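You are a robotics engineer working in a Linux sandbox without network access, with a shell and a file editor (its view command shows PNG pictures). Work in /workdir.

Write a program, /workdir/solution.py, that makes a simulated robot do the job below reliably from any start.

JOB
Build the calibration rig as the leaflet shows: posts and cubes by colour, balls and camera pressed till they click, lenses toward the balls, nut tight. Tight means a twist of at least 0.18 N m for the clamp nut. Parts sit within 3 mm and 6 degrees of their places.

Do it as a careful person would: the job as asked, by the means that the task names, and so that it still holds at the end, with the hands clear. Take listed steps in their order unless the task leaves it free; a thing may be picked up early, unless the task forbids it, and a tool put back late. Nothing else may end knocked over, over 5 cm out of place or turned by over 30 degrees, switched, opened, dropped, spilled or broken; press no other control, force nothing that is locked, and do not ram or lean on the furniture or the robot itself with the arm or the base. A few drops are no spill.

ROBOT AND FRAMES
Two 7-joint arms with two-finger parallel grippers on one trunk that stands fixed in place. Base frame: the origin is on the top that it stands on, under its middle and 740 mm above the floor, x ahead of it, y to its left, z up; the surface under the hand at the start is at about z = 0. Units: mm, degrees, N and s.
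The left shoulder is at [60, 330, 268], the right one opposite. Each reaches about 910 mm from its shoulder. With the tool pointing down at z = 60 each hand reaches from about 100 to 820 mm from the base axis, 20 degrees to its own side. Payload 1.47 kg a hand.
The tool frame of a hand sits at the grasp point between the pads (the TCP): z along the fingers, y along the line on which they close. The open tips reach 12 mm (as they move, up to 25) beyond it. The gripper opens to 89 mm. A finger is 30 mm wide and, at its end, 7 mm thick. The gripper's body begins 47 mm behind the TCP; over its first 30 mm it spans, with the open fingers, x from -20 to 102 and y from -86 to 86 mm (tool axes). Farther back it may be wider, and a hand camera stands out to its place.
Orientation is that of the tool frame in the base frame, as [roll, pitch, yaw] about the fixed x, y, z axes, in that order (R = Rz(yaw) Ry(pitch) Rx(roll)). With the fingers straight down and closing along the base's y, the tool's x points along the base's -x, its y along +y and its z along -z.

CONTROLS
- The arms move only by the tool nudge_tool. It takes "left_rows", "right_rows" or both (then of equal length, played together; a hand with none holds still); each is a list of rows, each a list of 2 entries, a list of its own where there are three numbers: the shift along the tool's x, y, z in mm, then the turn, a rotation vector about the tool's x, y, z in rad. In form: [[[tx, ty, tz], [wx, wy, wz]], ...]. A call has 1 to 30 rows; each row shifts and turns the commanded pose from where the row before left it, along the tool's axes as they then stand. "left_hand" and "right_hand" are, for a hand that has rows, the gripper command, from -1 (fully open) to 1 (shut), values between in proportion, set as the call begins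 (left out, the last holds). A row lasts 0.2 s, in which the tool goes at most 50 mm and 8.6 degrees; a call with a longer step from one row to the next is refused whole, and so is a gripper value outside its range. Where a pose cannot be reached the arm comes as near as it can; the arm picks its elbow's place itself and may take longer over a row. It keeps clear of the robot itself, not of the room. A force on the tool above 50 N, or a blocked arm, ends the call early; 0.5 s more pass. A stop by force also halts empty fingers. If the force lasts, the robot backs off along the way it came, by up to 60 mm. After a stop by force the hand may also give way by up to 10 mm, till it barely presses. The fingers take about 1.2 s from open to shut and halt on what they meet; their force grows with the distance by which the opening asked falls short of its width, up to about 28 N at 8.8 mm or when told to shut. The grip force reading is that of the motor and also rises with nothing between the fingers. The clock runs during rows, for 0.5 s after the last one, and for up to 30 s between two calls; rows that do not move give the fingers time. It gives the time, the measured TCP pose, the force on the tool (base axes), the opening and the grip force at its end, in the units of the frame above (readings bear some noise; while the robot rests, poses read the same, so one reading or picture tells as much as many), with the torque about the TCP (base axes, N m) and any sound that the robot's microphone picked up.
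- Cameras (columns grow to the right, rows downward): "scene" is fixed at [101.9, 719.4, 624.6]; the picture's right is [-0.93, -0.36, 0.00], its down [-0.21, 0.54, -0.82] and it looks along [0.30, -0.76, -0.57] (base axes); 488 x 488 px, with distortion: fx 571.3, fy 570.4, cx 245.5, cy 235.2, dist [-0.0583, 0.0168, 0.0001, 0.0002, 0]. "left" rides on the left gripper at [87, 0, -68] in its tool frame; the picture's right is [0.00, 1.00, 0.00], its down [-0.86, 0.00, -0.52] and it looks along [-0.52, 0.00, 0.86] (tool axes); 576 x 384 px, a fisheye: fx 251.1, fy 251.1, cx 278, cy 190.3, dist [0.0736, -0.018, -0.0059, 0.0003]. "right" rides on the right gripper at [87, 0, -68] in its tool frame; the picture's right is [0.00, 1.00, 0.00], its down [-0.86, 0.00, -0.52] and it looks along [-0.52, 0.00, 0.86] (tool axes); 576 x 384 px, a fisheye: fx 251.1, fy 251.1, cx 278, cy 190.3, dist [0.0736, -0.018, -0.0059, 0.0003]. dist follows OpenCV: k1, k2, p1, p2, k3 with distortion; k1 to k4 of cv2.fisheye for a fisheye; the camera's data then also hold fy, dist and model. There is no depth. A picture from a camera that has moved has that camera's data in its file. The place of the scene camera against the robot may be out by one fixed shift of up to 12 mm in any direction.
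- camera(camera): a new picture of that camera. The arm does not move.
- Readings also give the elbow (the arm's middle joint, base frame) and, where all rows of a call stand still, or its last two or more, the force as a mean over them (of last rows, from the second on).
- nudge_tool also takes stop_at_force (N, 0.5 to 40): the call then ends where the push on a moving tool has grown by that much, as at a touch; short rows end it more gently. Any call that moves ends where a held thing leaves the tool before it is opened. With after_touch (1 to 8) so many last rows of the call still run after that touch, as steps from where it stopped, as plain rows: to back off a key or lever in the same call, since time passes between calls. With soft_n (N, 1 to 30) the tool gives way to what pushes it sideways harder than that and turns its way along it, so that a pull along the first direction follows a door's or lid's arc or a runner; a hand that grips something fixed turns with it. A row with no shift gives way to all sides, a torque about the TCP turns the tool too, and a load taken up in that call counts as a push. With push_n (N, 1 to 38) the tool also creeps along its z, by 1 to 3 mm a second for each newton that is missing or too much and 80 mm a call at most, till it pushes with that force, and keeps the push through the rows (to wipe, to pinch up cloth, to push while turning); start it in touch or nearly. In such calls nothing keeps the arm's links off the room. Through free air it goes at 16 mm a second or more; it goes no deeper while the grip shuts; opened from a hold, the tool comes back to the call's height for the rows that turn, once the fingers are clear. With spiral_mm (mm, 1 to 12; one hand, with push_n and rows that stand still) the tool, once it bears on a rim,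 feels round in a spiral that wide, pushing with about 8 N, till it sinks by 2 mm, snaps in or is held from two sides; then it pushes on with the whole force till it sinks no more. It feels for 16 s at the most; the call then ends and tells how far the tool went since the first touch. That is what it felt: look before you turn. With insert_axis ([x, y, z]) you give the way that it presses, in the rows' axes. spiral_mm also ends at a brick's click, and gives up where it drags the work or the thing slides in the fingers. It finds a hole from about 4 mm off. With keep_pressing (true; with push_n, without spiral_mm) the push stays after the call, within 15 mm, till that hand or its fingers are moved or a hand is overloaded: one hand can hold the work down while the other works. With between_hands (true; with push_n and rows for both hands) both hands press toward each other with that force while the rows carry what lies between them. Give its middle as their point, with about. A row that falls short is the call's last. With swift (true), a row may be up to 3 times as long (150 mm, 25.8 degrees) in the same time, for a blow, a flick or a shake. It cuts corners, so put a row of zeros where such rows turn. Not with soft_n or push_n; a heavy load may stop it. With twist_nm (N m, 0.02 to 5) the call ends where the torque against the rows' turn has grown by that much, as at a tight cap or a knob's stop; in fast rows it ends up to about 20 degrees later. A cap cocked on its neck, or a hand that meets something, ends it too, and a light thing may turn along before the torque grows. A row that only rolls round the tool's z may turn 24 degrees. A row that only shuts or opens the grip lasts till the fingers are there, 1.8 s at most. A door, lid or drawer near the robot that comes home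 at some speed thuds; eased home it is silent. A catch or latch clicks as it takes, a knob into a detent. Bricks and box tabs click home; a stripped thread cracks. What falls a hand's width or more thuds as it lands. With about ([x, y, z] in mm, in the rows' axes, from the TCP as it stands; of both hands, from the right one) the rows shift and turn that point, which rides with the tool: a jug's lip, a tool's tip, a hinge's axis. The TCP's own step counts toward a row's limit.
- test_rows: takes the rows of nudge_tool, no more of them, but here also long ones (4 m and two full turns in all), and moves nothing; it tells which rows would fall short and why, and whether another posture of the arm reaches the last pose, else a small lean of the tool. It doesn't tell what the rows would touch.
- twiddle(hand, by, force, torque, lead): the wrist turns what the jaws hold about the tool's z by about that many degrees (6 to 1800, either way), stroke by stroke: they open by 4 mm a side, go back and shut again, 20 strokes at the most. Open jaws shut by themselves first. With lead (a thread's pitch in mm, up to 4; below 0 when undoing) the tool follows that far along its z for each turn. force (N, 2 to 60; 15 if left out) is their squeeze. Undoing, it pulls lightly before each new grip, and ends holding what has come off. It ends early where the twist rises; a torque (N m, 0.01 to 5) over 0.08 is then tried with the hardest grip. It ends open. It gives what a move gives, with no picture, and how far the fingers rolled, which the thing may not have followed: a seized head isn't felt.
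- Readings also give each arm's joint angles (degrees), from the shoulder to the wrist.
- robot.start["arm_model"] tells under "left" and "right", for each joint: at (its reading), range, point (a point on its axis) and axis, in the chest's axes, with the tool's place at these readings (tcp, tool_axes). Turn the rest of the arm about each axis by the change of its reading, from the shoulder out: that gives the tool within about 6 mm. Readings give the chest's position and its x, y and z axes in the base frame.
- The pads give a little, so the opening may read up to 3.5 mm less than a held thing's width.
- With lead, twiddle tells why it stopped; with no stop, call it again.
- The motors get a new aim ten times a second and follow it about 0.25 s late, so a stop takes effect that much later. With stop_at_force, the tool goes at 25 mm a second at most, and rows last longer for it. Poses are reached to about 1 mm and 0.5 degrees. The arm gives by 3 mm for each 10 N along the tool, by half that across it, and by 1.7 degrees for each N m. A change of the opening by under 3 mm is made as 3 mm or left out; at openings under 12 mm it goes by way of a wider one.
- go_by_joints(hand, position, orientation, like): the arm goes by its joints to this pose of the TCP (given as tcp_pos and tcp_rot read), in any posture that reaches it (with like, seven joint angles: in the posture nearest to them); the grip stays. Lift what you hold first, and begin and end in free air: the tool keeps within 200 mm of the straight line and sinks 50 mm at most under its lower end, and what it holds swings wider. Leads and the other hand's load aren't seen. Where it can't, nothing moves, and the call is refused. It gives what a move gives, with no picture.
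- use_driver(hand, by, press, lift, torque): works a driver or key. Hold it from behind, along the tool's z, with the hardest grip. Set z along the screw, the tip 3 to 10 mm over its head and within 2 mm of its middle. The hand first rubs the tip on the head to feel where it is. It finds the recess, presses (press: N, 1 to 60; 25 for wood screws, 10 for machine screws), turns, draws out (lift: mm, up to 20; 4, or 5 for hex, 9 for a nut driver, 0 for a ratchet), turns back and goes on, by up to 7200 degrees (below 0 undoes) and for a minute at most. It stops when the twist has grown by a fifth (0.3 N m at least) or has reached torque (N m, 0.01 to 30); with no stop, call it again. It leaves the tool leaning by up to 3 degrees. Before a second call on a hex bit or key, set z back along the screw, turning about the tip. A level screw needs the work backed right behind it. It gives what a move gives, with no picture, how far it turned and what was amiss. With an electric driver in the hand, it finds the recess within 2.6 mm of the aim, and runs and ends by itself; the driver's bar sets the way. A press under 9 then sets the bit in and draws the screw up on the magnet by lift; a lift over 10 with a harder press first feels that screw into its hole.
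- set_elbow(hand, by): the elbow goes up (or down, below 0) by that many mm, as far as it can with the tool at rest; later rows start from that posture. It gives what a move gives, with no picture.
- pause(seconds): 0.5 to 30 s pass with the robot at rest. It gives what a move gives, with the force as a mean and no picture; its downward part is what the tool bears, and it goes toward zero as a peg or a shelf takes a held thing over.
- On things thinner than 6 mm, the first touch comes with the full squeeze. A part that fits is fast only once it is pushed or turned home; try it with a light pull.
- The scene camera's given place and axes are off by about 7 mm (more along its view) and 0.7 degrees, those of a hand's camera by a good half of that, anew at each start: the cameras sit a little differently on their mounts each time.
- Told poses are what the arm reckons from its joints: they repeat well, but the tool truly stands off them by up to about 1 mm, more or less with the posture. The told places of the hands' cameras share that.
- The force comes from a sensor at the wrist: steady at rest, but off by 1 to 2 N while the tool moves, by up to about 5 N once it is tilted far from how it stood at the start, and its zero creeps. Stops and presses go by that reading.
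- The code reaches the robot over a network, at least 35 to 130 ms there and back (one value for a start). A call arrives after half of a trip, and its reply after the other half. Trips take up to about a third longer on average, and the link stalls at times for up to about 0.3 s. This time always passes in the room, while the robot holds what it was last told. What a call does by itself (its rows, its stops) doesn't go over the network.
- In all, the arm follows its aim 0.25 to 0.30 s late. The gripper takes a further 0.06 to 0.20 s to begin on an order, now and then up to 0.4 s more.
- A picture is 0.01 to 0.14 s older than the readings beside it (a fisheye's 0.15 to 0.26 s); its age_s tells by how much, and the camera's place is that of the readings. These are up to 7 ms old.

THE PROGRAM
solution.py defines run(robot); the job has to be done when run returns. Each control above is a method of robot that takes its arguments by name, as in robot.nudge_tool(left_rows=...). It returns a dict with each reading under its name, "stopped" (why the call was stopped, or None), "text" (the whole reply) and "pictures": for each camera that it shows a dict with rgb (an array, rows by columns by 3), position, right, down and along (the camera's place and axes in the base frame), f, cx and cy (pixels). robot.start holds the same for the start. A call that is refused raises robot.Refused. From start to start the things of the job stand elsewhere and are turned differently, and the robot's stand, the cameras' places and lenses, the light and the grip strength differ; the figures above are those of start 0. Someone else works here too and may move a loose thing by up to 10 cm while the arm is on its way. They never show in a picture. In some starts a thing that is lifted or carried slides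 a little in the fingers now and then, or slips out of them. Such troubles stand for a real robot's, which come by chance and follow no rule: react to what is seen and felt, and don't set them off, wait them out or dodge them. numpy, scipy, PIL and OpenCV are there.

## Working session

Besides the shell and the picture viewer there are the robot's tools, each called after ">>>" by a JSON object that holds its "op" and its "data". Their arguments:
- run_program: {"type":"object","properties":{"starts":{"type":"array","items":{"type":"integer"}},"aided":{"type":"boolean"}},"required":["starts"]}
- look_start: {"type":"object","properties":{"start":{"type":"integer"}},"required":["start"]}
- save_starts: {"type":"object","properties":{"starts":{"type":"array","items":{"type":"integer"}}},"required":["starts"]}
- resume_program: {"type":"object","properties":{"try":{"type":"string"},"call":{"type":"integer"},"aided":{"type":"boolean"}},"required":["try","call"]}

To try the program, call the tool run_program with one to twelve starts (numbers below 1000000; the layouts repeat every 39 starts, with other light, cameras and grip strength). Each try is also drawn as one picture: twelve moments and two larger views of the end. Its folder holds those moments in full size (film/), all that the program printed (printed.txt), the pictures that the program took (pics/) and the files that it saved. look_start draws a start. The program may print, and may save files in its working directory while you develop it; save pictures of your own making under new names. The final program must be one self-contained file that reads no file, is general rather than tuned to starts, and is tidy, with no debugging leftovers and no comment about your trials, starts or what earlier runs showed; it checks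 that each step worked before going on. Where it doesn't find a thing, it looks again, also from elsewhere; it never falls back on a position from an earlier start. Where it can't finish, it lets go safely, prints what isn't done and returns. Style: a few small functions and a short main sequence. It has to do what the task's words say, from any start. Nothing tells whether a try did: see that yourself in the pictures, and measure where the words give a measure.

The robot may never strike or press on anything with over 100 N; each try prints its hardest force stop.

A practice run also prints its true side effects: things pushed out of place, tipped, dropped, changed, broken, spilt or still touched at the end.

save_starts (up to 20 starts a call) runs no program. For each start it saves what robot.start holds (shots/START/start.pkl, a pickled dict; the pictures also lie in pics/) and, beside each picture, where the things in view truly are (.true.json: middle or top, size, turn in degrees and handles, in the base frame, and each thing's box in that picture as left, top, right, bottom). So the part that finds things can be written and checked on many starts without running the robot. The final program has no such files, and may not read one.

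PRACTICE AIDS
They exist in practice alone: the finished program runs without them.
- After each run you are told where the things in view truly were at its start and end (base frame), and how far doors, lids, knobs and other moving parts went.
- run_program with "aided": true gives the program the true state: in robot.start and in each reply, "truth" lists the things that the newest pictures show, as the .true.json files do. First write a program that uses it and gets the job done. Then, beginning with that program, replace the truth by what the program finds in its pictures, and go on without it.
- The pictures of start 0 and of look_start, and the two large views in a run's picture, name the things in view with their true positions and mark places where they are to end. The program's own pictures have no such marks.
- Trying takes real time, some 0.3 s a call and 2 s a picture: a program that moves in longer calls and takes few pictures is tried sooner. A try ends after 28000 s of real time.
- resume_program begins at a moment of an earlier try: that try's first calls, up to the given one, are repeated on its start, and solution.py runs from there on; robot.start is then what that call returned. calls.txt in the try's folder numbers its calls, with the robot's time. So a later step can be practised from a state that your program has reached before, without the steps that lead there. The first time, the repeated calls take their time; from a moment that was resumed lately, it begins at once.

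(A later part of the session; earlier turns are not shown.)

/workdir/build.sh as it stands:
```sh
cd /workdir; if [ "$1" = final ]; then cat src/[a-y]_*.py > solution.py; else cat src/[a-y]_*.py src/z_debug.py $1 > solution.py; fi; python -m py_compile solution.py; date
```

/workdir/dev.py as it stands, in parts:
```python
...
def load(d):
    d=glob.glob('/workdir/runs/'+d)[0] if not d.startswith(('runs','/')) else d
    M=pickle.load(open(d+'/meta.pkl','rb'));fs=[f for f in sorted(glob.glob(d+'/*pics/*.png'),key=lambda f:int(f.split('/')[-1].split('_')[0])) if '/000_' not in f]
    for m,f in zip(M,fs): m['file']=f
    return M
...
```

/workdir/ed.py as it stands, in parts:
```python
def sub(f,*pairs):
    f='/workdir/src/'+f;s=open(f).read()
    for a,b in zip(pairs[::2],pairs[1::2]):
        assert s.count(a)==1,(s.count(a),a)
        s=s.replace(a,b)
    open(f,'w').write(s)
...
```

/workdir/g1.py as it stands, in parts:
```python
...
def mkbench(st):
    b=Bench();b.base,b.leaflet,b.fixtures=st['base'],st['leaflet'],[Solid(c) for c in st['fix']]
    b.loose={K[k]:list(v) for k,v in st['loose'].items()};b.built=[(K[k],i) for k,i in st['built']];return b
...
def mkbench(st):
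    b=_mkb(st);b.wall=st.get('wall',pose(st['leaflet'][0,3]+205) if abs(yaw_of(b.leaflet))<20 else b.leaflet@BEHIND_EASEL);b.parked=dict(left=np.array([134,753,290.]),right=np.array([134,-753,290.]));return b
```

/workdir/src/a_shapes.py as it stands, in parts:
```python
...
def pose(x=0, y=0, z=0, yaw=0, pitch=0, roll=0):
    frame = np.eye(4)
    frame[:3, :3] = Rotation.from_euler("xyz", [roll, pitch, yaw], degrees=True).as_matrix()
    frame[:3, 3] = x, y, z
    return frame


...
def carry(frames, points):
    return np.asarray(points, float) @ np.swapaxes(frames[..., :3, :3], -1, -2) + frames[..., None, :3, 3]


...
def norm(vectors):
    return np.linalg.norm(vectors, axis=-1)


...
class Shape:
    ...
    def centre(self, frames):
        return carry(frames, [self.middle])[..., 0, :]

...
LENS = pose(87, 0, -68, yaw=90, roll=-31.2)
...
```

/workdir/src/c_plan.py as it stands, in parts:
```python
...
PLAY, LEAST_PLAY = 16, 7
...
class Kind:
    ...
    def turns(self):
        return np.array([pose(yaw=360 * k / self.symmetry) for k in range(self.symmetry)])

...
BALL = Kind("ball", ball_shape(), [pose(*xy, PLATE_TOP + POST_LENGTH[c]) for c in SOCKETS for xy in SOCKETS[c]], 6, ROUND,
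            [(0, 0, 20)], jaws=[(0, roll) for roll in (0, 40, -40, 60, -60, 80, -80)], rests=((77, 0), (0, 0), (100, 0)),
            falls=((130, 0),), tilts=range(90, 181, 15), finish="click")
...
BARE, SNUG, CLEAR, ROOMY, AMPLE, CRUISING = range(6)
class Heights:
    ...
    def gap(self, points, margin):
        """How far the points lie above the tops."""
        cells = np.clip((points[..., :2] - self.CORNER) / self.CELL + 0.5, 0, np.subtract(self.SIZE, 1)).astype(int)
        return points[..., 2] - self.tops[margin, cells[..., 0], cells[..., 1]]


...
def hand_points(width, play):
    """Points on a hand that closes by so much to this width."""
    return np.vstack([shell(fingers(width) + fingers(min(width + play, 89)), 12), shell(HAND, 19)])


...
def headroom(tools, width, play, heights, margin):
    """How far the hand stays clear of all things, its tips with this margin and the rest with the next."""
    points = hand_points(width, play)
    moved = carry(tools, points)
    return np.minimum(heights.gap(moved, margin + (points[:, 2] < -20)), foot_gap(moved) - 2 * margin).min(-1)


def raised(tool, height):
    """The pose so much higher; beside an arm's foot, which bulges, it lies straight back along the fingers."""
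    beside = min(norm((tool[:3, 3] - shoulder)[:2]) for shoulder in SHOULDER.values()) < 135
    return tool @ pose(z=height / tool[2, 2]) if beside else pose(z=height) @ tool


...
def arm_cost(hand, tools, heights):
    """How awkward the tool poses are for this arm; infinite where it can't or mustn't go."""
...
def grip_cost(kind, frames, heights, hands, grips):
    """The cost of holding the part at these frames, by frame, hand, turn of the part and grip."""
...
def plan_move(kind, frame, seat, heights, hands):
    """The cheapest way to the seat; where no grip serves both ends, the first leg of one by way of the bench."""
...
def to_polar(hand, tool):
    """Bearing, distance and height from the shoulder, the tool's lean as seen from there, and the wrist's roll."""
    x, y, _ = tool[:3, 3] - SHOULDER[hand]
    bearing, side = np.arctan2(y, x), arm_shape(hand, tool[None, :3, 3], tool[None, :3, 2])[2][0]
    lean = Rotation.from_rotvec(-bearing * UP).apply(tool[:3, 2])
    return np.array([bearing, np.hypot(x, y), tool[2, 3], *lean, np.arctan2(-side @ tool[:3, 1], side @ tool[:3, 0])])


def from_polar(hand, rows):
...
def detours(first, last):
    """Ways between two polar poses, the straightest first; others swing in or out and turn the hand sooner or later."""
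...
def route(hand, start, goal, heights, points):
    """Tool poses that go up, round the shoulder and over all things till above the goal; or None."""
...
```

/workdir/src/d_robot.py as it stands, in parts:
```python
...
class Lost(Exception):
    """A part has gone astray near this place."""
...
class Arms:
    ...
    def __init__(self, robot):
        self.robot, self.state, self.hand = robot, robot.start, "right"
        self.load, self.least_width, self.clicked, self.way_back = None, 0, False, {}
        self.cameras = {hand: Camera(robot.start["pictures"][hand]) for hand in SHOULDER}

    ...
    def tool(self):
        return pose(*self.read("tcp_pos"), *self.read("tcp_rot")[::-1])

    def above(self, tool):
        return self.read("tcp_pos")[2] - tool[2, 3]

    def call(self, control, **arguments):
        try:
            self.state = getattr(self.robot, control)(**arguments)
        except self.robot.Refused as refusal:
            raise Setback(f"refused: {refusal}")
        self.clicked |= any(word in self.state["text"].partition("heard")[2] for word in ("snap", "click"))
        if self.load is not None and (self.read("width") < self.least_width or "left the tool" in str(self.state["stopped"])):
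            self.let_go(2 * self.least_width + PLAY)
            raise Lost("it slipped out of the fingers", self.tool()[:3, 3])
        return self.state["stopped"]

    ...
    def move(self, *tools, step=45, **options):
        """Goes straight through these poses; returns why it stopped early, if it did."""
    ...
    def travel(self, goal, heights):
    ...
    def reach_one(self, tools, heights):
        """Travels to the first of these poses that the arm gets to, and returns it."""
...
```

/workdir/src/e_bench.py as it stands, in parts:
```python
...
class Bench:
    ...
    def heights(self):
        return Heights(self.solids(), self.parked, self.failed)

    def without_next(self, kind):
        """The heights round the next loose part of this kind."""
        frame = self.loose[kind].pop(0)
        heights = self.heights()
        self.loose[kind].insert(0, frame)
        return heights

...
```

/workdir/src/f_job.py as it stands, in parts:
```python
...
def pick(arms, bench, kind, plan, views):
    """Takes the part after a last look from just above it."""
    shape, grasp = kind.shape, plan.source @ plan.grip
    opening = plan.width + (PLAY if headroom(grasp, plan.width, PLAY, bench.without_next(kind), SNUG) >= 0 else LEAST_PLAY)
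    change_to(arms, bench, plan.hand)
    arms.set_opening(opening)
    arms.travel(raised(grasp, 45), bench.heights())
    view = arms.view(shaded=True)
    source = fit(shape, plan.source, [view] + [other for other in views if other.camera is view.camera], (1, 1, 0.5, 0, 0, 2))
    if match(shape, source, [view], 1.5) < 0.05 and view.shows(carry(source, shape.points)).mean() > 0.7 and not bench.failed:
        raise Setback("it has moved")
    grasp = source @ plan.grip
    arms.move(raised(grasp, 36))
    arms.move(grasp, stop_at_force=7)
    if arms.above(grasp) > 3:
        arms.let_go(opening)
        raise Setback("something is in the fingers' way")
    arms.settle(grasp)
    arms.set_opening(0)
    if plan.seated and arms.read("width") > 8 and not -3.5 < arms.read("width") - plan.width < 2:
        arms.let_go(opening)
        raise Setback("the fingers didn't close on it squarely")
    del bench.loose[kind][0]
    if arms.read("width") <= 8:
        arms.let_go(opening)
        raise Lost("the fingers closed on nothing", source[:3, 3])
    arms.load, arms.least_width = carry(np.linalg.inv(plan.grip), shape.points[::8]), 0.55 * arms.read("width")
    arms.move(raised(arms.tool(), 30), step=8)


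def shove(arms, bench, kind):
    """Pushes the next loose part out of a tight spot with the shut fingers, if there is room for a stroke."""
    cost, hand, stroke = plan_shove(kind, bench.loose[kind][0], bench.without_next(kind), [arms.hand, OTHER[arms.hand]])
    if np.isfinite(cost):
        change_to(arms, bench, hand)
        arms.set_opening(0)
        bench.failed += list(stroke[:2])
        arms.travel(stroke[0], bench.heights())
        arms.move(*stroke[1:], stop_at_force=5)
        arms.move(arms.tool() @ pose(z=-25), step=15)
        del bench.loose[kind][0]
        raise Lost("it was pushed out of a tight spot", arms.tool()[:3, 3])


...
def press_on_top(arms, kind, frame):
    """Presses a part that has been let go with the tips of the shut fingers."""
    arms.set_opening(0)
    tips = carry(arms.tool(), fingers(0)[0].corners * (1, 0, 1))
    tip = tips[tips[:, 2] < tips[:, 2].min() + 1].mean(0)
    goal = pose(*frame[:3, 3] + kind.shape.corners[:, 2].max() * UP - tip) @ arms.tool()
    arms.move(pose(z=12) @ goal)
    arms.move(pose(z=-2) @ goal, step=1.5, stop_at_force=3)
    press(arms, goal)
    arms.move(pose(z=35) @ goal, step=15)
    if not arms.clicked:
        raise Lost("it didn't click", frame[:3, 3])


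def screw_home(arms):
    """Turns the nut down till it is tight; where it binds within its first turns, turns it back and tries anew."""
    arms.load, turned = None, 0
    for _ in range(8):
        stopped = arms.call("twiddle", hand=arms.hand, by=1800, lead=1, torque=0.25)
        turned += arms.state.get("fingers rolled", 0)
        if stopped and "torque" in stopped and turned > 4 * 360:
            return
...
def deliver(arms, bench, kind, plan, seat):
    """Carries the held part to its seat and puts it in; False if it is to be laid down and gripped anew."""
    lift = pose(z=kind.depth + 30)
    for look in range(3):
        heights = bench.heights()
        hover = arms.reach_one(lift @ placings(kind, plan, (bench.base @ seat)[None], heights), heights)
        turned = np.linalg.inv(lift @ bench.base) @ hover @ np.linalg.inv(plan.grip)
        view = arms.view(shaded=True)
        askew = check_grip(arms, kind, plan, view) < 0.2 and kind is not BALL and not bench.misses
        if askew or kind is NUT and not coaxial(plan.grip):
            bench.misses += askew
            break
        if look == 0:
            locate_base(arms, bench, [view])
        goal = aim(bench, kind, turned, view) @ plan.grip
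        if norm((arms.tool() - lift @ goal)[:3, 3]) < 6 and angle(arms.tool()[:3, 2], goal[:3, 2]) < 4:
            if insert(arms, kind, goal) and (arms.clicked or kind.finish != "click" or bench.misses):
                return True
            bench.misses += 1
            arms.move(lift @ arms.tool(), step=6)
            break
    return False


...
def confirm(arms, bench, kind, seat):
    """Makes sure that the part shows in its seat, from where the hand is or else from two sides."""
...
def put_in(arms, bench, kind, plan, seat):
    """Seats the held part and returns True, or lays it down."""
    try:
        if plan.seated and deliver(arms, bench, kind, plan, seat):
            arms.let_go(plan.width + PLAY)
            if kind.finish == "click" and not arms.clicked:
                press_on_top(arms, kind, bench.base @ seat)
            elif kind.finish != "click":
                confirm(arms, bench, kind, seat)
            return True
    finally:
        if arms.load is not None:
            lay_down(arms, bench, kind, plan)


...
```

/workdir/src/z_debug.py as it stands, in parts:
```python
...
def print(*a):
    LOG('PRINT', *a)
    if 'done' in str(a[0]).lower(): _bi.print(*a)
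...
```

```bash
cd /workdir && cp -r src src_bak040 && cat ed.py && python - <<'EOF'
from ed import sub
sub('d_robot.py','''        self.load, self.least_width, self.clicked, self.way_back = None, 0, False, {}
''','''        self.load, self.least_width, self.way_back = None, 0, {}
        self.clicked, self.clicks = False, 0
''')
sub('d_robot.py','''        self.clicked |= any(word in self.state["text"].partition("heard")[2] for word in ("snap", "click"))
''','''        if any(word in self.state["text"].partition("heard")[2] for word in ("snap", "click")):
            self.clicked, self.clicks = True, self.clicks + 1
''')
sub('f_job.py','''    arms.move(pose(z=35) @ goal, step=15)
    if not arms.clicked:
        raise Lost("it didn't click", frame[:3, 3])
''','''    arms.move(pose(z=35) @ goal, step=15)


def withdraw(arms, kind, goal):
    """Lifts the part off its seat bit by bit. If it clicks as the load eases, sets it back down and returns True."""
    for _ in range((kind.depth + 30) // 5):
        arms.move(pose(z=6) @ arms.tool(), step=3.5)
        if arms.clicked:
            arms.move(pose(z=-arms.above(goal)) @ arms.tool(), step=1.5, stop_at_force=4)
            return True
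    return False
''')
sub('f_job.py','''            bench.misses += 1
            arms.move(lift @ arms.tool(), step=6)
            break
''','''            bench.misses += 1
            return withdraw(arms, kind, goal)
''')
sub('f_job.py','''            if kind.finish == "click" and not arms.clicked:
                press_on_top(arms, kind, bench.base @ seat)
            elif kind.finish != "click":
                confirm(arms, bench, kind, seat)
''','''            if kind.finish == "click" and not arms.clicked:
                press_on_top(arms, kind, bench.base @ seat)
                if arms.clicks <= sum(other.finish == "click" for other, _ in bench.built):
                    raise Lost("it didn't click", (bench.base @ seat)[:3, 3])
            if not arms.clicked:
                confirm(arms, bench, kind, seat)
''')
EOF
sed -n '71,$p' src/z_debug.py | cut -c1-160; grep -n -E "PLAN SHOVE|PRINT|SEEN ball|PLAN ball" runs/033_start61/log.txt | tail -22 | cut -c1-230; sh build.sh
```

```text
def sub(f,*pairs):
    f='/workdir/src/'+f;s=open(f).read()
    for a,b in zip(pairs[::2],pairs[1::2]):
        assert s.count(a)==1,(s.count(a),a)
        s=s.replace(a,b)
    open(f,'w').write(s)
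def between(f,a,b,new):
    f='/workdir/src/'+f;s=open(f).read();i=s.index(a);j=s.index(b,i+1) if b else len(s)
    open(f,'w').write(s[:i]+new+s[j:])
_wrap('check_grip', lambda arms, kind, p, view: p.grip, _cg)
_wrap('locate_base', lambda arms, bench, v: bench.base, lambda r, b, arms, bench, v: LOG('BASE moved', (bench.base - b)[:2, 3], desc(bench.base), '%.2f' % match
_wrap('aim', None, lambda r, b, bench, kind, seat, view: (LOG('AIM', desc(np.linalg.inv(bench.base @ seat) @ r)), _note('aim', kind=kind.name, frame=r, base=ben
_wrap('probe', lambda arms, k, goal: arms.robot.n, lambda r, b, arms, k, goal: LOG('FELT probes', (arms.robot.n - b) // 2, None if r is None else np.round(PROBE
_wrap('sink_in', lambda arms, kind, goal: arms.robot.n, lambda r, b, arms, kind, goal: arms.robot.n - b > 1 and LOG('FELT spirals', arms.robot.n - b - 1, 'h %.1
_wrap('press_on_top', None, lambda r, b, arms, *a: LOG('PRINT pressed on top', arms.clicked))
_wrap('insert', None, lambda r, b, arms, kind, goal: LOG('INSERT', kind.name, r, 'off(tool axes)', goal[:3, :3].T @ (arms.tool() - goal)[:3, 3], 'dz %.1f' % (ar
def _is(r, b, kind, frame, views):
    seen = fit(kind.shape, frame, views, (0.5, 0.5, 0.5, 1, 1, 1), reach=4); _note('seated', kind=kind.name, frame=seen, ok=r)
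    LOG('SEATED', kind.name, r, kind.shape.centre(seen) - kind.shape.centre(frame), '%.1f deg' % angle(seen[:3, :3].T, frame[:3, :3].T).max(), '%.2f' % match(ki
_wrap('is_seated', None, _is)
_wrap('leads', lambda arms, bench, *a: (len(_meta), _state(arms, bench)), lambda r, b, arms, bench, kind, place, att: _note('look_for', kind=kind.name, first=b[
_wrap('measure', None, lambda r, b, kind, centre, views, upset: _note('measure', kind=kind.name, centre=centre, n=len(views), upset=bool(upset), state=_state(_G
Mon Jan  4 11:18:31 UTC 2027grep: runs/033_start61/log.txt: No such file or directory
```

>>> {"op": "run_program", "data": {"starts": [100,102,139,178], "aided": true}}

```text
start 100: the program ran to its end; ended at 3255 s after 1688 calls; force stops 0; side effects: none; picture: runs/042_start100/film.png
truly, at the start (base frame, mm): rig base middle [271.0, -123.0, 17.0], turned -4.0 degrees; red post middle [342.0, -392.0, 29.0], turned -90.0 degrees; yellow post middle [342.0, -288.0, 39.0], turned -90.0 degrees; blue post middle [398.0, -340.0, 49.0], turned -90.0 degrees; red post middle [342.0, -340.0, 29.0], turned -90.0 degrees; blue post middle [398.0, -392.0, 49.0], turned -90.0 degrees; yellow post middle [398.0, -288.0, 39.0], turned -90.0 degrees; green tag cube middle [330.0, 5.0, 17.0], turned -96.0 degrees; orange tag cube middle [129.0, 184.0, 17.0], turned -28.0 degrees; camera mast middle [410.0, 120.0, 66.0], turned -90.0 degrees; camera bracket middle [387.0, 200.0, 9.0], turned 133.0 degrees; marker ball middle [37.0, -198.0, 11.0], turned 92.0 degrees; marker ball middle [222.0, -340.0, 19.0], turned -90.0 degrees; marker ball middle [14.0, -254.0, 11.0], turned 77.0 degrees; marker ball middle [278.0, -288.0, 19.0], turned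 -90.0 degrees; marker ball middle [278.0, -340.0, 19.0], turned -90.0 degrees
truly, at the end (base frame, mm): rig base middle [271.0, -123.0, 17.0], turned -4.0 degrees; red post middle [241.0, -179.0, 38.0], turned -50.0 degrees; yellow post middle [311.0, -184.0, 48.0], turned -79.0 degrees; blue post middle [320.0, -68.0, 58.0], turned -150.0 degrees; red post middle [386.0, -91.0, 38.0], turned -7.0 degrees; blue post middle [380.0, -171.0, 58.0], turned -136.0 degrees; yellow post middle [250.0, -63.0, 48.0], turned -57.0 degrees; green tag cube middle [177.0, -172.0, 29.0], turned -94.0 degrees; orange tag cube middle [185.0, -61.0, 29.0], turned -5.0 degrees; camera mast middle [163.0, -115.0, 75.0], turned -4.0 degrees; camera bracket middle [387.0, 200.0, 9.0], turned 133.0 degrees; marker ball middle [320.0, -68.0, 113.0], turned 70.0 degrees; marker ball middle [250.0, -63.0, 93.0], turned 69.0 degrees; marker ball middle [-29.0, -266.0, 11.0], turned 163.0 degrees; marker ball middle [386.0, -91.0, 73.0], turned 30.0 degrees; marker ball middle [311.0, -184.0, 93.0], turned 7.0 degrees
Not done (a part didn't go in): ball, bracket, nut, camera

start 102: the program ran to its end; ended at 1741 s after 925 calls; force stops 0; side effects: none; picture: runs/042_start102/film.png
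truly, at the start (base frame, mm): rig base middle [277.0, -141.0, 17.0], turned 0.0 degrees; red post middle [392.0, -442.0, 29.0], turned -90.0 degrees; yellow post middle [392.0, -338.0, 39.0], turned -90.0 degrees; blue post middle [448.0, -390.0, 49.0], turned -90.0 degrees; red post middle [392.0, -390.0, 29.0], turned -90.0 degrees; blue post middle [448.0, -442.0, 49.0], turned -90.0 degrees; yellow post middle [448.0, -338.0, 39.0], turned -90.0 degrees; green tag cube middle [160.0, 25.0, 17.0], turned -53.0 degrees; orange tag cube middle [236.0, 130.0, 17.0], turned -66.0 degrees; camera mast middle [460.0, 70.0, 66.0], turned -90.0 degrees; camera bracket middle [445.0, 223.0, 9.0], turned 71.0 degrees; marker ball middle [334.0, -267.0, 11.0], turned -23.0 degrees; marker ball middle [152.0, -274.0, 11.0], turned 84.0 degrees; marker ball middle [116.0, -466.0, 11.0], turned -63.0 degrees; marker ball middle [328.0, -338.0, 19.0], turned -90.0 degrees; marker ball middle [328.0, -390.0, 19.0], turned -90.0 degrees
truly, at the end (base frame, mm): rig base middle [277.0, -141.0, 17.0], turned 0.0 degrees; red post middle [390.0, -100.0, 38.0], turned -57.0 degrees; yellow post middle [251.0, -83.0, 48.0], turned -30.0 degrees; blue post middle [390.0, -180.0, 58.0], turned -124.0 degrees; red post middle [253.0, -199.0, 38.0], turned -118.0 degrees; blue post middle [321.0, -83.0, 58.0], turned -58.0 degrees; yellow post middle [323.0, -199.0, 48.0], turned -36.0 degrees; green tag cube middle [187.0, -197.0, 29.0], turned -90.0 degrees; orange tag cube middle [187.0, -86.0, 29.0], turned 1.0 degrees; camera mast middle [170.0, -142.0, 75.0], turned 0.0 degrees; camera bracket middle [193.0, -142.0, 123.0], turned 0.0 degrees; marker ball middle [321.0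, -83.0, 113.0], turned -94.0 degrees; marker ball middle [390.0, -100.0, 73.0], turned 1.0 degrees; marker ball middle [253.0, -199.0, 73.0], turned -149.0 degrees; marker ball middle [251.0, -83.0, 93.0], turned -137.0 degrees; marker ball middle [390.0, -180.0, 113.0], turned -137.0 degrees
Done: the rig is built.

start 139: the program ran to its end; ended at 3512 s after 1809 calls; force stops 0; side effects: none; picture: runs/042_start139/film.png
truly, at the start (base frame, mm): rig base middle [271.0, -122.0, 17.0], turned -4.0 degrees; red post middle [342.0, -392.0, 29.0], turned -90.0 degrees; yellow post middle [342.0, -288.0, 39.0], turned -90.0 degrees; blue post middle [398.0, -340.0, 49.0], turned -90.0 degrees; red post middle [342.0, -340.0, 29.0], turned -90.0 degrees; blue post middle [398.0, -392.0, 49.0], turned -90.0 degrees; yellow post middle [398.0, -288.0, 39.0], turned -90.0 degrees; green tag cube middle [330.0, 5.0, 17.0], turned -96.0 degrees; orange tag cube middle [129.0, 184.0, 17.0], turned -28.0 degrees; camera mast middle [410.0, 120.0, 66.0], turned -90.0 degrees; camera bracket middle [387.0, 200.0, 9.0], turned 133.0 degrees; marker ball middle [37.0, -198.0, 11.0], turned 92.0 degrees; marker ball middle [222.0, -340.0, 19.0], turned -90.0 degrees; marker ball middle [14.0, -254.0, 11.0], turned 77.0 degrees; marker ball middle [278.0, -288.0, 19.0], turned -90.0 degrees; marker ball middle [278.0, -340.0, 19.0], turned -90.0 degrees
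truly, at the end (base frame, mm): rig base middle [271.0, -122.0, 17.0], turned -4.0 degrees; red post middle [387.0, -90.0, 38.0], turned 5.0 degrees; yellow post middle [312.0, -183.0, 48.0], turned -73.0 degrees; blue post middle [320.0, -68.0, 58.0], turned -152.0 degrees; red post middle [242.0, -178.0, 38.0], turned -126.0 degrees; blue post middle [381.0, -170.0, 58.0], turned -148.0 degrees; yellow post middle [251.0, -63.0, 48.0], turned -61.0 degrees; green tag cube middle [178.0, -172.0, 29.0], turned 176.0 degrees; orange tag cube middle [186.0, -60.0, 29.0], turned -4.0 degrees; camera mast middle [165.0, -115.0, 75.0], turned -4.0 degrees; camera bracket middle [188.0, -116.0, 123.0], turned -5.0 degrees; marker ball middle [320.0, -68.0, 113.0], turned -128.0 degrees; marker ball middle [312.0, -183.0, 93.0], turned -111.0 degrees; marker ball middle [381.0, -170.0, 113.0], turned 36.0 degrees; marker ball middle [387.0, -90.0, 73.0], turned -165.0 degrees; marker ball middle [251.0, -63.0, 93.0], turned -112.0 degrees
Done: the rig is built.

start 178: the program ran to its end; ended at 2844 s after 1464 calls; force stops 0; side effects: none; picture: runs/042_start178/film.png
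truly, at the start (base frame, mm): rig base middle [271.0, -123.0, 17.0], turned -4.0 degrees; red post middle [342.0, -392.0, 29.0], turned -90.0 degrees; yellow post middle [342.0, -288.0, 39.0], turned -90.0 degrees; blue post middle [398.0, -340.0, 49.0], turned -90.0 degrees; red post middle [342.0, -340.0, 29.0], turned -90.0 degrees; blue post middle [398.0, -392.0, 49.0], turned -90.0 degrees; yellow post middle [398.0, -288.0, 39.0], turned -90.0 degrees; green tag cube middle [330.0, 5.0, 17.0], turned -96.0 degrees; orange tag cube middle [129.0, 184.0, 17.0], turned -28.0 degrees; camera mast middle [410.0, 120.0, 66.0], turned -90.0 degrees; camera bracket middle [387.0, 200.0, 9.0], turned 133.0 degrees; marker ball middle [37.0, -198.0, 11.0], turned 92.0 degrees; marker ball middle [222.0, -340.0, 19.0], turned -90.0 degrees; marker ball middle [14.0, -254.0, 11.0], turned 77.0 degrees; marker ball middle [278.0, -288.0, 19.0], turned -90.0 degrees; marker ball middle [278.0, -340.0, 19.0], turned -90.0 degrees
truly, at the end (base frame, mm): rig base middle [271.0, -123.0, 17.0], turned -4.0 degrees; red post middle [242.0, -179.0, 38.0], turned -97.0 degrees; yellow post middle [251.0, -63.0, 48.0], turned -151.0 degrees; blue post middle [381.0, -171.0, 58.0], turned -35.0 degrees; red post middle [387.0, -91.0, 38.0], turned -114.0 degrees; blue post middle [320.0, -68.0, 58.0], turned -128.0 degrees; yellow post middle [312.0, -183.0, 48.0], turned -87.0 degrees; green tag cube middle [177.0, -172.0, 29.0], turned -94.0 degrees; orange tag cube middle [186.0, -60.0, 29.0], turned -4.0 degrees; camera mast middle [165.0, -114.0, 75.0], turned -4.0 degrees; camera bracket middle [188.0, -116.0, 123.0], turned -5.0 degrees; marker ball middle [320.0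, -68.0, 113.0], turned 86.0 degrees; marker ball middle [312.0, -183.0, 93.0], turned -88.0 degrees; marker ball middle [381.0, -171.0, 113.0], turned -85.0 degrees; marker ball middle [387.0, -91.0, 73.0], turned -139.0 degrees; marker ball middle [242.0, -179.0, 73.0], turned -91.0 degrees
Done: the rig is built.
```

```bash
cd /workdir; cat keep.sh; sh keep.sh 042; for s in 100; do grep -E "PLAN SHOVE|PRINT|SEEN ball|PLAN ball|shove" runs/042_start$s/log.txt | grep -v -E "set_opening|travel" | tail -48 | sed -E 's/ +/ /g; s/J \[[^]]*\]//' | cut -c1-210; done
```

```text
for d in runs/$1_*; do [ -d $d/pics ] && mv $d/pics $d/mypics; done; true
2031 SEEN ball [ 9.1 -229.4 8.5] [132.6 -76.4 0. ] 0.37 truth-est [ 0.9 -0.9 -2.2] yaw 44.0 tilt 77
2046 PLAN SHOVE (np.float64(32.04840470311808), 'right') ['[ 62.2 -203.1 73.6] [ 75. 35. -180.]', '[ 54.7 -230.8 32.6] [ 75. 35. -180.]', '[ 20.9 -221.8 32.6] [ 75. 35. -180.]']
2060 #1091 move<shove<move_part<install r t2027 [40.3, -226.9, 33.1] [179.9, 34.8, 74.9] F [0.9, -0.4, -0.6] w 0.0  STOP stopped in row 3 (right hand): the force on the tool changed by as much as was asked; the
2061 #1092 move<shove<move_part<install r t2028 [44.3, -212.5, 54.0] [179.9, 34.7, 74.9] F [0.8, -0.3, -1.2] w 0.0  
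2061 PRINT ball: it was pushed out of a tight spot
2119 SEEN ball [ 2.3 -229.2 8.8] [135. -76.9 0. ] 0.38 truth-est [ 0.4 -0.5 -2.3] yaw 47.0 tilt 77
2162 SEEN ball [ 2.3 -229.4 8.5] [135. -77.5 0. ] 0.39 truth-est [ 0.3 -0.2 -1.8] yaw 47.0 tilt 77
2179 PLAN SHOVE (np.float64(41.74115649825163), 'right') ['[ -59.1 -247.3 68.8] [-135. 25. -145.]', '[ -26.6 -255.4 31.7] [-135. 25. -145.]', '[ 22.9 -205.9 31.7] [-135. 25. -145.]']
2197 #1155 move<shove<move_part<install r t2168 [-12.7, -240.5, 32.7] [-145.2, 25.1, -135.4] F [0.0, -0.4, 0.4] w 0.0  STOP stopped in row 3 (right hand): the force on the tool changed by as much as was asked; 
2197 #1156 move<shove<move_part<install r t2169 [-28.2, -237.1, 50.1] [-145.2, 25.1, -135.4] F [0.4, -0.8, -0.7] w 0.0  
2197 PRINT ball: it was pushed out of a tight spot
2267 SEEN ball [ 4.9 -226.5 8. ] [145.1 -77.5 -0. ] 0.44 truth-est [ 1.2 0.2 -1.3] yaw 47.0 tilt 76
2311 SEEN ball [ 5.1 -226.1 8.4] [143.7 -77.8 0. ] 0.34 truth-est [ 1.2 0.1 -1.6] yaw 47.0 tilt 76
2327 PLAN SHOVE (np.float64(35.54047933376262), 'right') ['[ -30.3 -226.2 73. ] [ 135. 35. -180.]', '[ -10. -246.5 32. ] [ 135. 35. -180.]', '[ 14.8 -221.8 32. ] [ 135. 35. -180.]']
2343 #1221 move<shove<move_part<install r t2319 [6.0, -230.5, 32.5] [-179.6, 34.9, 135.2] F [0.1, -0.3, -1.3] w 0.0  STOP stopped in row 3 (right hand): the force on the tool changed by as much as was asked; th
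2343 #1222 move<shove<move_part<install r t2320 [-4.3, -220.1, 52.7] [-179.7, 34.7, 135.3] F [0.2, -0.1, -1.1] w 0.0  
2343 PRINT ball: it was pushed out of a tight spot
2466 SEEN ball [ 17.3 -217.5 7.6] [142.7 -76.5 -0. ] 0.37 truth-est [ 1.1 0.5 -1.2] yaw 18.0 tilt 76
2512 SEEN ball [ 17.2 -217.4 8.1] [143.6 -76.1 -0. ] 0.36 truth-est [ 1.1 0.4 -1.9] yaw 18.0 tilt 76
2526 PLAN SHOVE (np.float64(29.73704631482534), 'right') ['[ 72.6 -188.7 73.2] [ 75. 35. -180.]', '[ 65.2 -216.4 32.3] [ 75. 35. -180.]', '[ 31.4 -207.3 32.3] [ 75. 35. -180.]']
2541 #1337 move<shove<move_part<install r t2525 [45.0, -210.1, 32.3] [-179.9, 34.6, 74.9] F [0.5, -0.5, -0.9] w 0.0  STOP stopped in row 3 (right hand): the force on the tool changed by as much as was asked; th
2542 #1338 move<shove<move_part<install r t2526 [48.8, -196.2, 52.8] [-179.9, 34.6, 74.9] F [0.6, -0.9, -1.0] w 0.0  
2542 PRINT ball: it was pushed out of a tight spot
2604 SEEN ball [ 2.5 -220.1 7.9] [152.4 -76.2 0. ] 0.34 truth-est [ 0.6 0.5 -1.6] yaw 27.0 tilt 76
2648 SEEN ball [ 2.6 -220.2 7.6] [151.5 -76.6 0. ] 0.34 truth-est [ 0.6 0.7 -1.2] yaw 27.0 tilt 76
2663 PLAN SHOVE (np.float64(31.18068013167749), 'right') ['[ 0.5 -186.1 72.5] [ 150. 35. -180.]', '[ 25.4 -200.4 31.6] [ 150. 35. -180.]', '[ 7.9 -230.7 31.6] [ 150. 35. -180.]']
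2679 #1399 move<shove<move_part<install r t2662 [8.6, -231.1, 31.3] [180.0, 34.7, 149.9] F [1.0, -0.6, -1.8] w 0.0  
2680 #1400 move<shove<move_part<install r t2663 [-3.9, -223.0, 52.3] [-179.9, 34.6, 149.9] F [0.6, -0.9, -1.9] w 0.0  
2680 PRINT ball: it was pushed out of a tight spot
2757 SEEN ball [ -19.1 -246.8 7.9] [119.7 -75.6 -0. ] 0.50 truth-est [ 0.4 -0.6 -1.8] yaw 39.0 tilt 76
2800 SEEN ball [ -19. -246.9 7.7] [119. -75.6 0. ] 0.44 truth-est [ 0.4 -0.4 -1.6] yaw 39.0 tilt 76
2814 PLAN SHOVE (np.float64(30.11800855771893), 'right') ['[ -67. -263.1 73. ] [ 150. 35. -180.]', '[ -42.1 -277.5 32. ] [ 150. 35. -180.]', '[ -7.1 -216.8 32. ] [ 150. 35. -180.]']
2829 #1477 move<shove<move_part<install r t2821 [-29.2, -256.5, 32.5] [-179.9, 35.1, 149.9] F [0.4, -0.5, -1.1] w 0.0  STOP stopped in row 3 (right hand): the force on the tool changed by as much as was asked; 
2829 #1478 move<shove<move_part<install r t2822 [-42.3, -249.7, 52.3] [-179.9, 35.0, 149.9] F [0.8, -0.7, -1.4] w 0.0  
2829 PRINT ball: it was pushed out of a tight spot
2888 SEEN ball [ -10.7 -238.3 7.9] [116.9 -76. 0. ] 0.49 truth-est [ 0.4 -0.7 -1.7] yaw 38.0 tilt 76
2935 SEEN ball [ -10.1 -238.6 7.5] [117. -76.2 0. ] 0.46 truth-est [-0.1 -0.4 -1.2] yaw 38.0 tilt 76
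2950 PLAN SHOVE (np.float64(51.82791528738166), 'right') ['[ -15.7 -206.2 68.3] [-150. 25. -145.]', '[ 13.7 -222.4 31.1] [-150. 25. -145.]', '[ -47. -257.4 31.1] [-150. 25. -145.]']
2969 #1544 move<shove<move_part<install r t2963 [-26.3, -245.2, 31.3] [-145.2, 25.2, -150.0] F [0.6, -0.3, -1.3] w 0.0  STOP stopped in row 4 (right hand): the force on the tool changed by as much as was asked;
2970 #1545 move<shove<move_part<install r t2964 [-41.2, -236.6, 50.0] [-145.2, 25.2, -150.0] F [0.7, -0.2, -1.4] w 0.0  
2970 PRINT ball: it was pushed out of a tight spot
3082 SEEN ball [ -38.8 -260.3 8. ] [113.2 -75.6 -0. ] 0.52 truth-est [-0.8 -1.4 -1.9] yaw 165.0 tilt 76
3165 SEEN ball [ -38.9 -260.5 7.9] [112. -75.4 0. ] 0.51 truth-est [-0.4 -1. -1.9] yaw 165.0 tilt 76
3182 PLAN SHOVE (np.float64(15.175312482708739), 'right') ['[ -86.8 -292.7 73.3] [165. 35. 180.]', '[ -59.1 -300.1 32.3] [165. 35. 180.]', '[ -41. -232.5 32.3] [165. 35. 180.]']
3211 #1686 move<shove<move_part<install r t3252 [-55.8, -285.3, 32.4] [179.8, 34.9, 164.9] F [1.2, -0.9, -1.4] w 0.0  STOP stopped in row 3 (right hand): the force on the tool changed by as much as was asked; t
3212 #1687 move<shove<move_part<install r t3253 [-69.3, -281.5, 52.6] [179.9, 34.8, 164.9] F [0.6, -1.0, -2.1] w 0.0  
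3212 PRINT ball: it was pushed out of a tight spot
3212 PRINT Not done (a part didn't go in): ball, bracket, nut, camera
```

```bash
cd /workdir && for s in 100 139 178; do echo == $s; n=$(grep -n -E "SEEN ball \[ *-?[0-9]{1,2}\.[0-9]* +-2[3-6][0-9]" runs/042_start$s/log.txt | head -1 | cut -d: -f1); tail -n +$n runs/042_start$s/log.txt | grep -E "PLAN SHOVE|PRINT|SEEN ball|PLAN ball|INSTALL" | head -17 | sed -E 's/ +/ /g; s/truth-est.*//; s/np.float64\(([0-9]+)[.0-9]*\)/\1/; s/MB.*//' | cut -c1-190; done
```

```text
== 100
1150 SEEN ball [ -1.8 -250.7 8.3] [165.6 -77.8 -0. ] 0.44 
1161 PLAN ball right VIA [146.2 61.2 7.5] [ -5. 70.2 -48.3] cost 69.5 w 32.8 tilts 32 20 hold [ 0. 4.4 20.5]
1168 PRINT ball: the arm has no free way
1214 SEEN ball [ -1.7 -250.5 8.6] [165.7 -77.4 0. ] 0.44 
1225 PLAN ball right VIA [146.2 61.2 7.5] [ -5. 70.2 -48.3] cost 98.7 w 32.8 tilts 32 20 hold [ 0. 4.4 20.5]
1232 PRINT ball: the arm has no free way
1278 SEEN ball [ -1.8 -251.1 8.4] [167.9 -77. 0. ] 0.44 
1290 PLAN ball right VIA [146.2 61.2 7.5] [ -5. 70.2 -48.3] cost 127.5 w 32.8 tilts 32 20 hold [ 0. 4.4 20.5]
1300 PRINT ball: the arm has no free way
1357 SEEN ball [ -1.7 -250.6 8.5] [165.7 -77.5 -0. ] 0.44 
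1374 PLAN SHOVE (42, 'right') ['[ 73.2 -206.4 68.9] [ 180. -25. -145.]', '[ 55.9 -235.1 31.7] [ 180. -25. -145.]', '[ -14.1 -235.1 31.7] [ 180. -25. -145.]']
1392 PRINT ball: it was pushed out of a tight spot
1465 SEEN ball [ -8.4 -253.2 8.4] [168.8 -77.5 0. ] 0.44 
1514 SEEN ball [ -8.3 -253.4 8.3] [168.7 -78.3 0. ] 0.45 
1528 PLAN SHOVE (29, 'right') ['[ -47.6 -245. 72.8] [ 135. 35. -180.]', '[ -27.3 -265.3 31.8] [ 135. 35. -180.]', '[ 22.2 -215.8 31.8] [ 135. 35. -180.]']
1545 PRINT ball: it was pushed out of a tight spot
1545 INSTALL ball 5 call 844 
== 139
1278 SEEN ball [ -1.2 -245.7 7.5] [173.1 -76.9 -0. ] 0.24 
1290 PLAN ball right VIA [146.2 61.2 7.5] [ -5. 70.2 -48.3] cost 69.2 w 32.8 tilts 32 20 hold [ 3. 4.4 20. ]
1299 PRINT ball: the arm has no free way
1352 SEEN ball [ -1.2 -246.2 6.7] [178.4 -73.5 0. ] 0.32 
1366 PLAN ball right VIA [146.2 61.2 7.5] [ -5. 70.2 -48.3] cost 40.5 w 32.8 tilts 34 20 hold [ 3. 4.4 20. ]
1375 PRINT ball: the arm has no free way
1416 SEEN ball [ -1.2 -246. 7. ] [176.4 -75.2 0. ] 0.28 
1428 PLAN ball right VIA [146.2 61.2 7.5] [ -5. 70.2 -48.3] cost 70.7 w 32.8 tilts 33 20 hold [ 3. 4.4 20. ]
1438 PRINT ball: the arm has no free way
1481 SEEN ball [ -1.3 -245.6 7.3] [173.5 -76.1 -0. ] 0.30 
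1494 PLAN SHOVE (12, 'right') ['[ -41.1 -236.3 72.4] [ 135. 35. -180.]', '[ -20.8 -256.6 31.5] [ 135. 35. -180.]', '[ 28.7 -207.1 31.5] [ 135. 35. -180.]']
1511 PRINT ball: it was pushed out of a tight spot
1567 SEEN ball [ 21.3 -224.7 7.6] [131.9 -77.2 0. ] 0.31 
1768 SEEN ball [ 21.3 -224.7 7.7] [132. -77.4 0. ] 0.31 
1877 INSTALL ball 5 call 1076 
2010 SEEN ball [ 21.4 -224.6 7.6] [131.4 -77.1 0. ] 0.33 
2051 SEEN ball [ 21.3 -224.9 7.5] [132.2 -76.9 0. ] 0.32 
== 178
1138 SEEN ball [ -1.3 -250.2 7.9] [166.5 -76.8 0. ] 0.49 
1149 PLAN ball right VIA [146.2 61.2 7.5] [ -5. 70.2 -48.3] cost 69.3 w 32.8 tilts 33 20 hold [ 0. 4.4 20.5]
1158 PRINT ball: the arm has no free way
1204 SEEN ball [ -1.2 -249.8 7.9] [164.9 -77.8 0. ] 0.47 
1218 PLAN SHOVE (30, 'right') ['[ -37.4 -229.3 72.5] [120. 35. 180.]', '[ -23.1 -254.1 31.6] [120. 35. 180.]', '[ 7.2 -236.6 31.6] [120. 35. 180.]']
1237 PRINT ball: it was pushed out of a tight spot
1303 SEEN ball [ 22.8 -237.8 7.9] [127.1 -77.3 0. ] 0.46 
1362 SEEN ball [ 22.7 -237.9 7.8] [127.8 -77.2 0. ] 0.44 
1377 PLAN SHOVE (54, 'right') ['[ -34.4 -219.9 68.3] [-165. 25. -145.]', '[ -10.2 -243.1 31.2] [-165. 25. -145.]', '[ 57.4 -225. 31.2] [-165. 25. -145.]']
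1397 PRINT ball: it was pushed out of a tight spot
1474 SEEN ball [ 31.4 -235.8 7.9] [130.6 -77.3 -0. ] 0.44 
1521 SEEN ball [ 31.7 -235.8 7.5] [129.3 -76.9 -0. ] 0.40 
1535 PLAN SHOVE (28, 'right') ['[ 84. -210.2 72.4] [ 75. 35. -180.]', '[ 76.6 -237.9 31.5] [ 75. 35. -180.]', '[ 42.8 -228.9 31.5] [ 75. 35. -180.]']
1552 PRINT ball: it was pushed out of a tight spot
1613 SEEN ball [ 25.1 -234. 7.7] [130.7 -76.4 0. ] 0.47 
1666 SEEN ball [ 25.3 -233.7 7.7] [129.1 -77.1 0. ] 0.44 
1683 PLAN SHOVE (41, 'right') ['[ 77.6 -208.2 72.5] [ 75. 35. -180.]', '[ 70.1 -235.9 31.6] [ 75. 35. -180.]', '[ 36.3 -226.9 31.6] [ 75. 35. -180.]']
```

```bash
cd /workdir && sh build.sh >/dev/null; cat g1.py | head -30 | cut -c1-200; cat > m1.py <<'EOF'
from k1 import *
def case(d,n=0):
    E=pickle.load(open(d+'/ev.pkl','rb'));M=pickle.load(open(d+'/meta.pkl','rb'))
    es=[e for e in E if e['what']=='measure' and e['kind']=='ball' and e['frame'] is not None and norm(e['centre'][:2]-(14,-254))<22]
    e=es[n];b=mkbench(e['state']);b.loose[BALL][0]=e['frame'];b.parked['left']=np.array([135,753,290.])
    return b,M[e['pic']]['tool']
def desc(T): return '%s %s'%(T[:3,3].round(0),Rotation.from_matrix(T[:3,:3]).as_euler('ZYX',degrees=True).round(0))
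if __name__=='__main__':
  for s in (100,139):
    b,tool=case(f'runs/042_start{s}')
    print(s,'built',[(k.name,i) for k,i in b.built][9:],'loose',[BALL.shape.centre(f).round() for f in b.loose[BALL]],'tool',desc(tool),to_polar('right',tool).round(2))
    p=plan_move(BALL,b.loose[BALL][0],b.base@BALL.seats[4],b.without_next(BALL),['right','left'])
    g=p.source@p.grip;goal=raised(g,45);print(p.cost,desc(g),desc(goal),to_polar('right',goal).round(2),'lens',(goal@LENS)[:3,3].round())
    H=b.heights();pts=hand_points(45,0)
    print('route',route('right',tool,goal,H,pts) is not None)
    for rows in list(detours(to_polar('right',tool),to_polar('right',goal)))[:2]:
        tools=from_polar('right',rows);lift=-H.gap(carry(tools,pts),CRUISING)
        tools[:,2,3]+=maximum_filter1d((lift*(lift<380-tools[:,2:3,3])).max(1).clip(0),3)
        for t in tools[-3:]:
            c=carry(t,pts);gp=H.gap(c,CLEAR);print('  ',desc(t),gp.min().round(),c[gp.argmin()].round(),pts[gp.argmin()].round())
EOF
python m1.py
```

```text
from dev import *
import warnings; warnings.simplefilter('ignore')
K={k.name:k for k in ORDER}
def events(run,what,kind=None):
    M=load(run);d=glob.glob('/workdir/runs/'+run)[0]
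    return [(e,M[e['pic']]) for e in pickle.load(open(d+'/ev.pkl','rb')) if e['what']==what and (kind is None or kind in e['kind'])]
if __name__=='__main__':
    ims=[]
    for run,sel in (('015_start3',(0,1,2,3,7,8)),('015_start0',(0,4,5,9,18,20))):
        E=events(run,'grip','ball')
        for i in sel:
            e,m=E[i];v=mkview(m);sh=K['ball'].shape
            im=draw(v,[(sh,e['before'])],2.5,(sh.centre(e['before']),62));cv2.putText(im,'%d'%e['pic'],(3,14),0,.5,(0,255,255));ims.append(im)
    cv2.imwrite('tmp/a.png',np.vstack([np.hstack(ims[i:i+4]) for i in range(0,12,4)]))
def mkbench(st):
    b=Bench();b.base,b.leaflet,b.fixtures=st['base'],st['leaflet'],[Solid(c) for c in st['fix']]
    b.loose={K[k]:list(v) for k,v in st['loose'].items()};b.built=[(K[k],i) for k,i in st['built']];return b
_mkb=mkbench
def mkbench(st):
    b=_mkb(st);b.wall=st.get('wall',pose(st['leaflet'][0,3]+205) if abs(yaw_of(b.leaflet))<20 else b.leaflet@BEHIND_EASEL);b.parked=dict(left=np.array([134,753,290.]),right=np.array([134,-753,290.]));
100 built [('ball', 0), ('ball', 1), ('ball', 2), ('ball', 3), ('ball', 4)] loose [array([  17., -256.,   13.])] tool [  48. -141.  225.] [ 75.  16. 180.] [  1.63 189.56 224.8   -0.26   0.08  -0.96   0.23]
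128.47483399684342 [  12. -246.   30.] [ 103.   32. -176.] [   9. -217.   75.] [ 103.   32. -176.] [  2.   123.63  75.16  -0.5    0.17  -0.85  -0.01] lens [ -12. -110.   87.]
route False
   [  16. -191.  398.] [  94.   27. -178.] 34.0 [ 16. -20. 636.] [  46.    0. -290.]
   [  12. -204.  373.] [  99.   29. -177.] 1.0 [  0. -22. 603.] [  46.    0. -290.]
   [   9. -217.  348.] [ 103.   32. -176.] -33.0 [-15. -26. 569.] [  46.    0. -290.]
   [   1. -152.  401.] [  97.   29. -177.] -201.0 [  4. -27. 401.] [108.  14. -61.]
   [   3. -185.  377.] [ 100.   31. -176.] -3.0 [-35. -26. 599.] [  28.  -28. -272.]
   [   9. -217.  354.] [ 103.   32. -176.] -27.0 [-15. -26. 575.] [  46.    0. -290.]
139 built [('ball', 0), ('ball', 1), ('ball', 2), ('ball', 3), ('ball', 4)] loose [array([  18., -248.,   12.])] tool [  49. -138.  232.] [ 75.  16. 180.] [  1.63 192.03 231.7   -0.26   0.08  -0.96   0.23]
162.03046265028226 [  12. -241.   31.] [ 111.   32. -177.] [   5. -214.   76.] [ 111.   32. -177.] [  2.01 128.68  75.76  -0.53   0.1   -0.84  -0.03] lens [ -30. -109.   87.]
route False
   [  14. -188.  400.] [  98.   27. -179.] 36.0 [ -6. -16. 638.] [  46.    0. -290.]
   [   9. -201.  374.] [ 104.   30. -178.] 1.0 [-27. -20. 603.] [  46.    0. -290.]
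   [   5. -214.  348.] [ 111.   32. -177.] -34.0 [-48. -26. 568.] [  46.    0. -290.]
   [  -2. -149.  403.] [ 102.   30. -178.] -200.0 [-11. -24. 402.] [108.  14. -61.]
   [  -0. -182.  379.] [ 106.   31. -177.] -21.0 [ -5. -23. 581.] [  28.   28. -254.]
   [   5. -214.  354.] [ 111.   32. -177.] -28.0 [-48. -26. 574.] [  46.    0. -290.]
```

```bash
cd /workdir && cat > m2.py <<'EOF'
from m1 import *
for s in (100,139,178):
    b,tool=case(f'runs/042_start{s}');H0=b.without_next(BALL);H=b.heights();f=b.loose[BALL][0];G=BALL.grips
    c=grip_cost(BALL,f[None],H0,['right'],G)[0,0]
    idx=np.argsort(c.ravel())[:np.isfinite(c).sum()];print(s,len(idx));seen=set()
    for i in idx:
        t,g=np.unravel_index(i,c.shape);T=f@BALL.turns[t]@G[0][g];key=tuple((Rotation.from_matrix(T[:3,:3]).as_euler('ZYX',degrees=True)[:2]/8).round())
        if key in seen or len(seen)>6: continue
        seen.add(key);pts=hand_points(int(G[1][g]+LEAST_PLAY),0)
        print('  %.1f'%c[t,g],desc(T),G[1][g],[int(route('right',tool,raised(T,h),H,pts) is not None) for h in (45,36,28,22)],'arm %.1f'%arm_cost('right',T[None],H0)[0],[headroom(T,G[1][g],p,H0,m).round() for p,m in((PLAY,CLEAR),(PLAY,SNUG),(LEAST_PLAY,SNUG),(LEAST_PLAY,BARE))])
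EOF
python m2.py; grep -n "PLAY" src/*.py | head -3 | cut -c1-150; grep -E "PLAN ball|PRINT" runs/042_start139/log.txt | tail -5 | cut -c1-150;  grep -E "SEEN ball|PLAN ball" runs/042_start178/log.txt | tail -4 | cut -c1-150
```

```text
100 1
  59.6 [  12. -246.   30.] [ 103.   32. -176.] 32.8 [0, 1, 1, 1] arm 0.8 [np.float64(-186.0), np.float64(-1.0), np.float64(-1.0), np.float64(0.0)]
139 2
  59.3 [  12. -241.   31.] [ 111.   32. -177.] 32.8 [0, 1, 1, 1] arm 0.6 [np.float64(-1.0), np.float64(-0.0), np.float64(-0.0), np.float64(1.0)]
178 1
  59.4 [  12. -245.   30.] [ 104.   32. -177.] 32.8 [0, 1, 1, 1] arm 0.7 [np.float64(-186.0), np.float64(-1.0), np.float64(-1.0), np.float64(0.0)]
src/c_plan.py:7:PLAY, LEAST_PLAY = 16, 7
src/c_plan.py:211:        for play, margin, price in ((PLAY, CLEAR, 0.6), (PLAY, SNUG, 50), (LEAST_PLAY, SNUG, 5), (LEAST_PLAY, BARE, np.inf)):
src/d_robot.py:46:            self.let_go(2 * self.least_width + PLAY)
2492 PRINT ball: it was pushed out of a tight spot
2635 PRINT ball: it was pushed out of a tight spot
2813 PLAN ball right VIA [146.2  61.2   7.5] [-41.6  14.6 -76.6] cost 11.9 w 33.0 tilts 35 6 hold [ 9.   4.4 18.5]
2875 PLAN ball right seated cost 4.5 w 24.1 tilts 35 40 hold [ 8.  -0.  17.9]
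3415 PRINT Done: the rig is built.
2327 SEEN ball [  19.9 -224.9    7.7] [130.6 -76.7   0. ] 0.43 truth-est [ 0.5 -1.  -1.3] yaw 32.0 tilt 76
2338 PLAN ball right VIA [314.5  75.    7.5] [130.   70.2 -48.3] cost 28.1 w 30.2 tilts 30 30 hold [ 3.   3.  20.2]
2400 SEEN ball [318.3  70.7   7.9] [-14.5 -76.1   0. ] 0.50 truth-est [-1.1 -1.6 -1.7] yaw -113.0 tilt 76
2401 PLAN ball right seated cost 4.7 w 24.1 tilts 26 50 hold [-8.  -0.  17.9]
```

```bash
cd /workdir && python - <<'EOF'
from ed import sub
sub('f_job.py','''    arms.travel(raised(grasp, 45), bench.heights())
''','''    arms.reach_one([raised(grasp, height) for height in (45, 36, 28)], bench.heights())
''',
'''    arms.move(raised(grasp, 36))
''','''    arms.move(raised(grasp, min(arms.above(grasp), 36)))
''',
'''        arms.move(*stroke[1:], stop_at_force=5)
''','''        halted = arms.move(stroke[1], stop_at_force=5) or all(arms.move(stroke[2], stop_at_force=5) for _ in range(6))
        if not halted:
            del bench.failed[:-2]
''')
EOF
sh build.sh; grep -l "_restore" *.py *.sh | head; 
```

```text
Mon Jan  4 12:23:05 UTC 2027
solution.py
resume.sh
```

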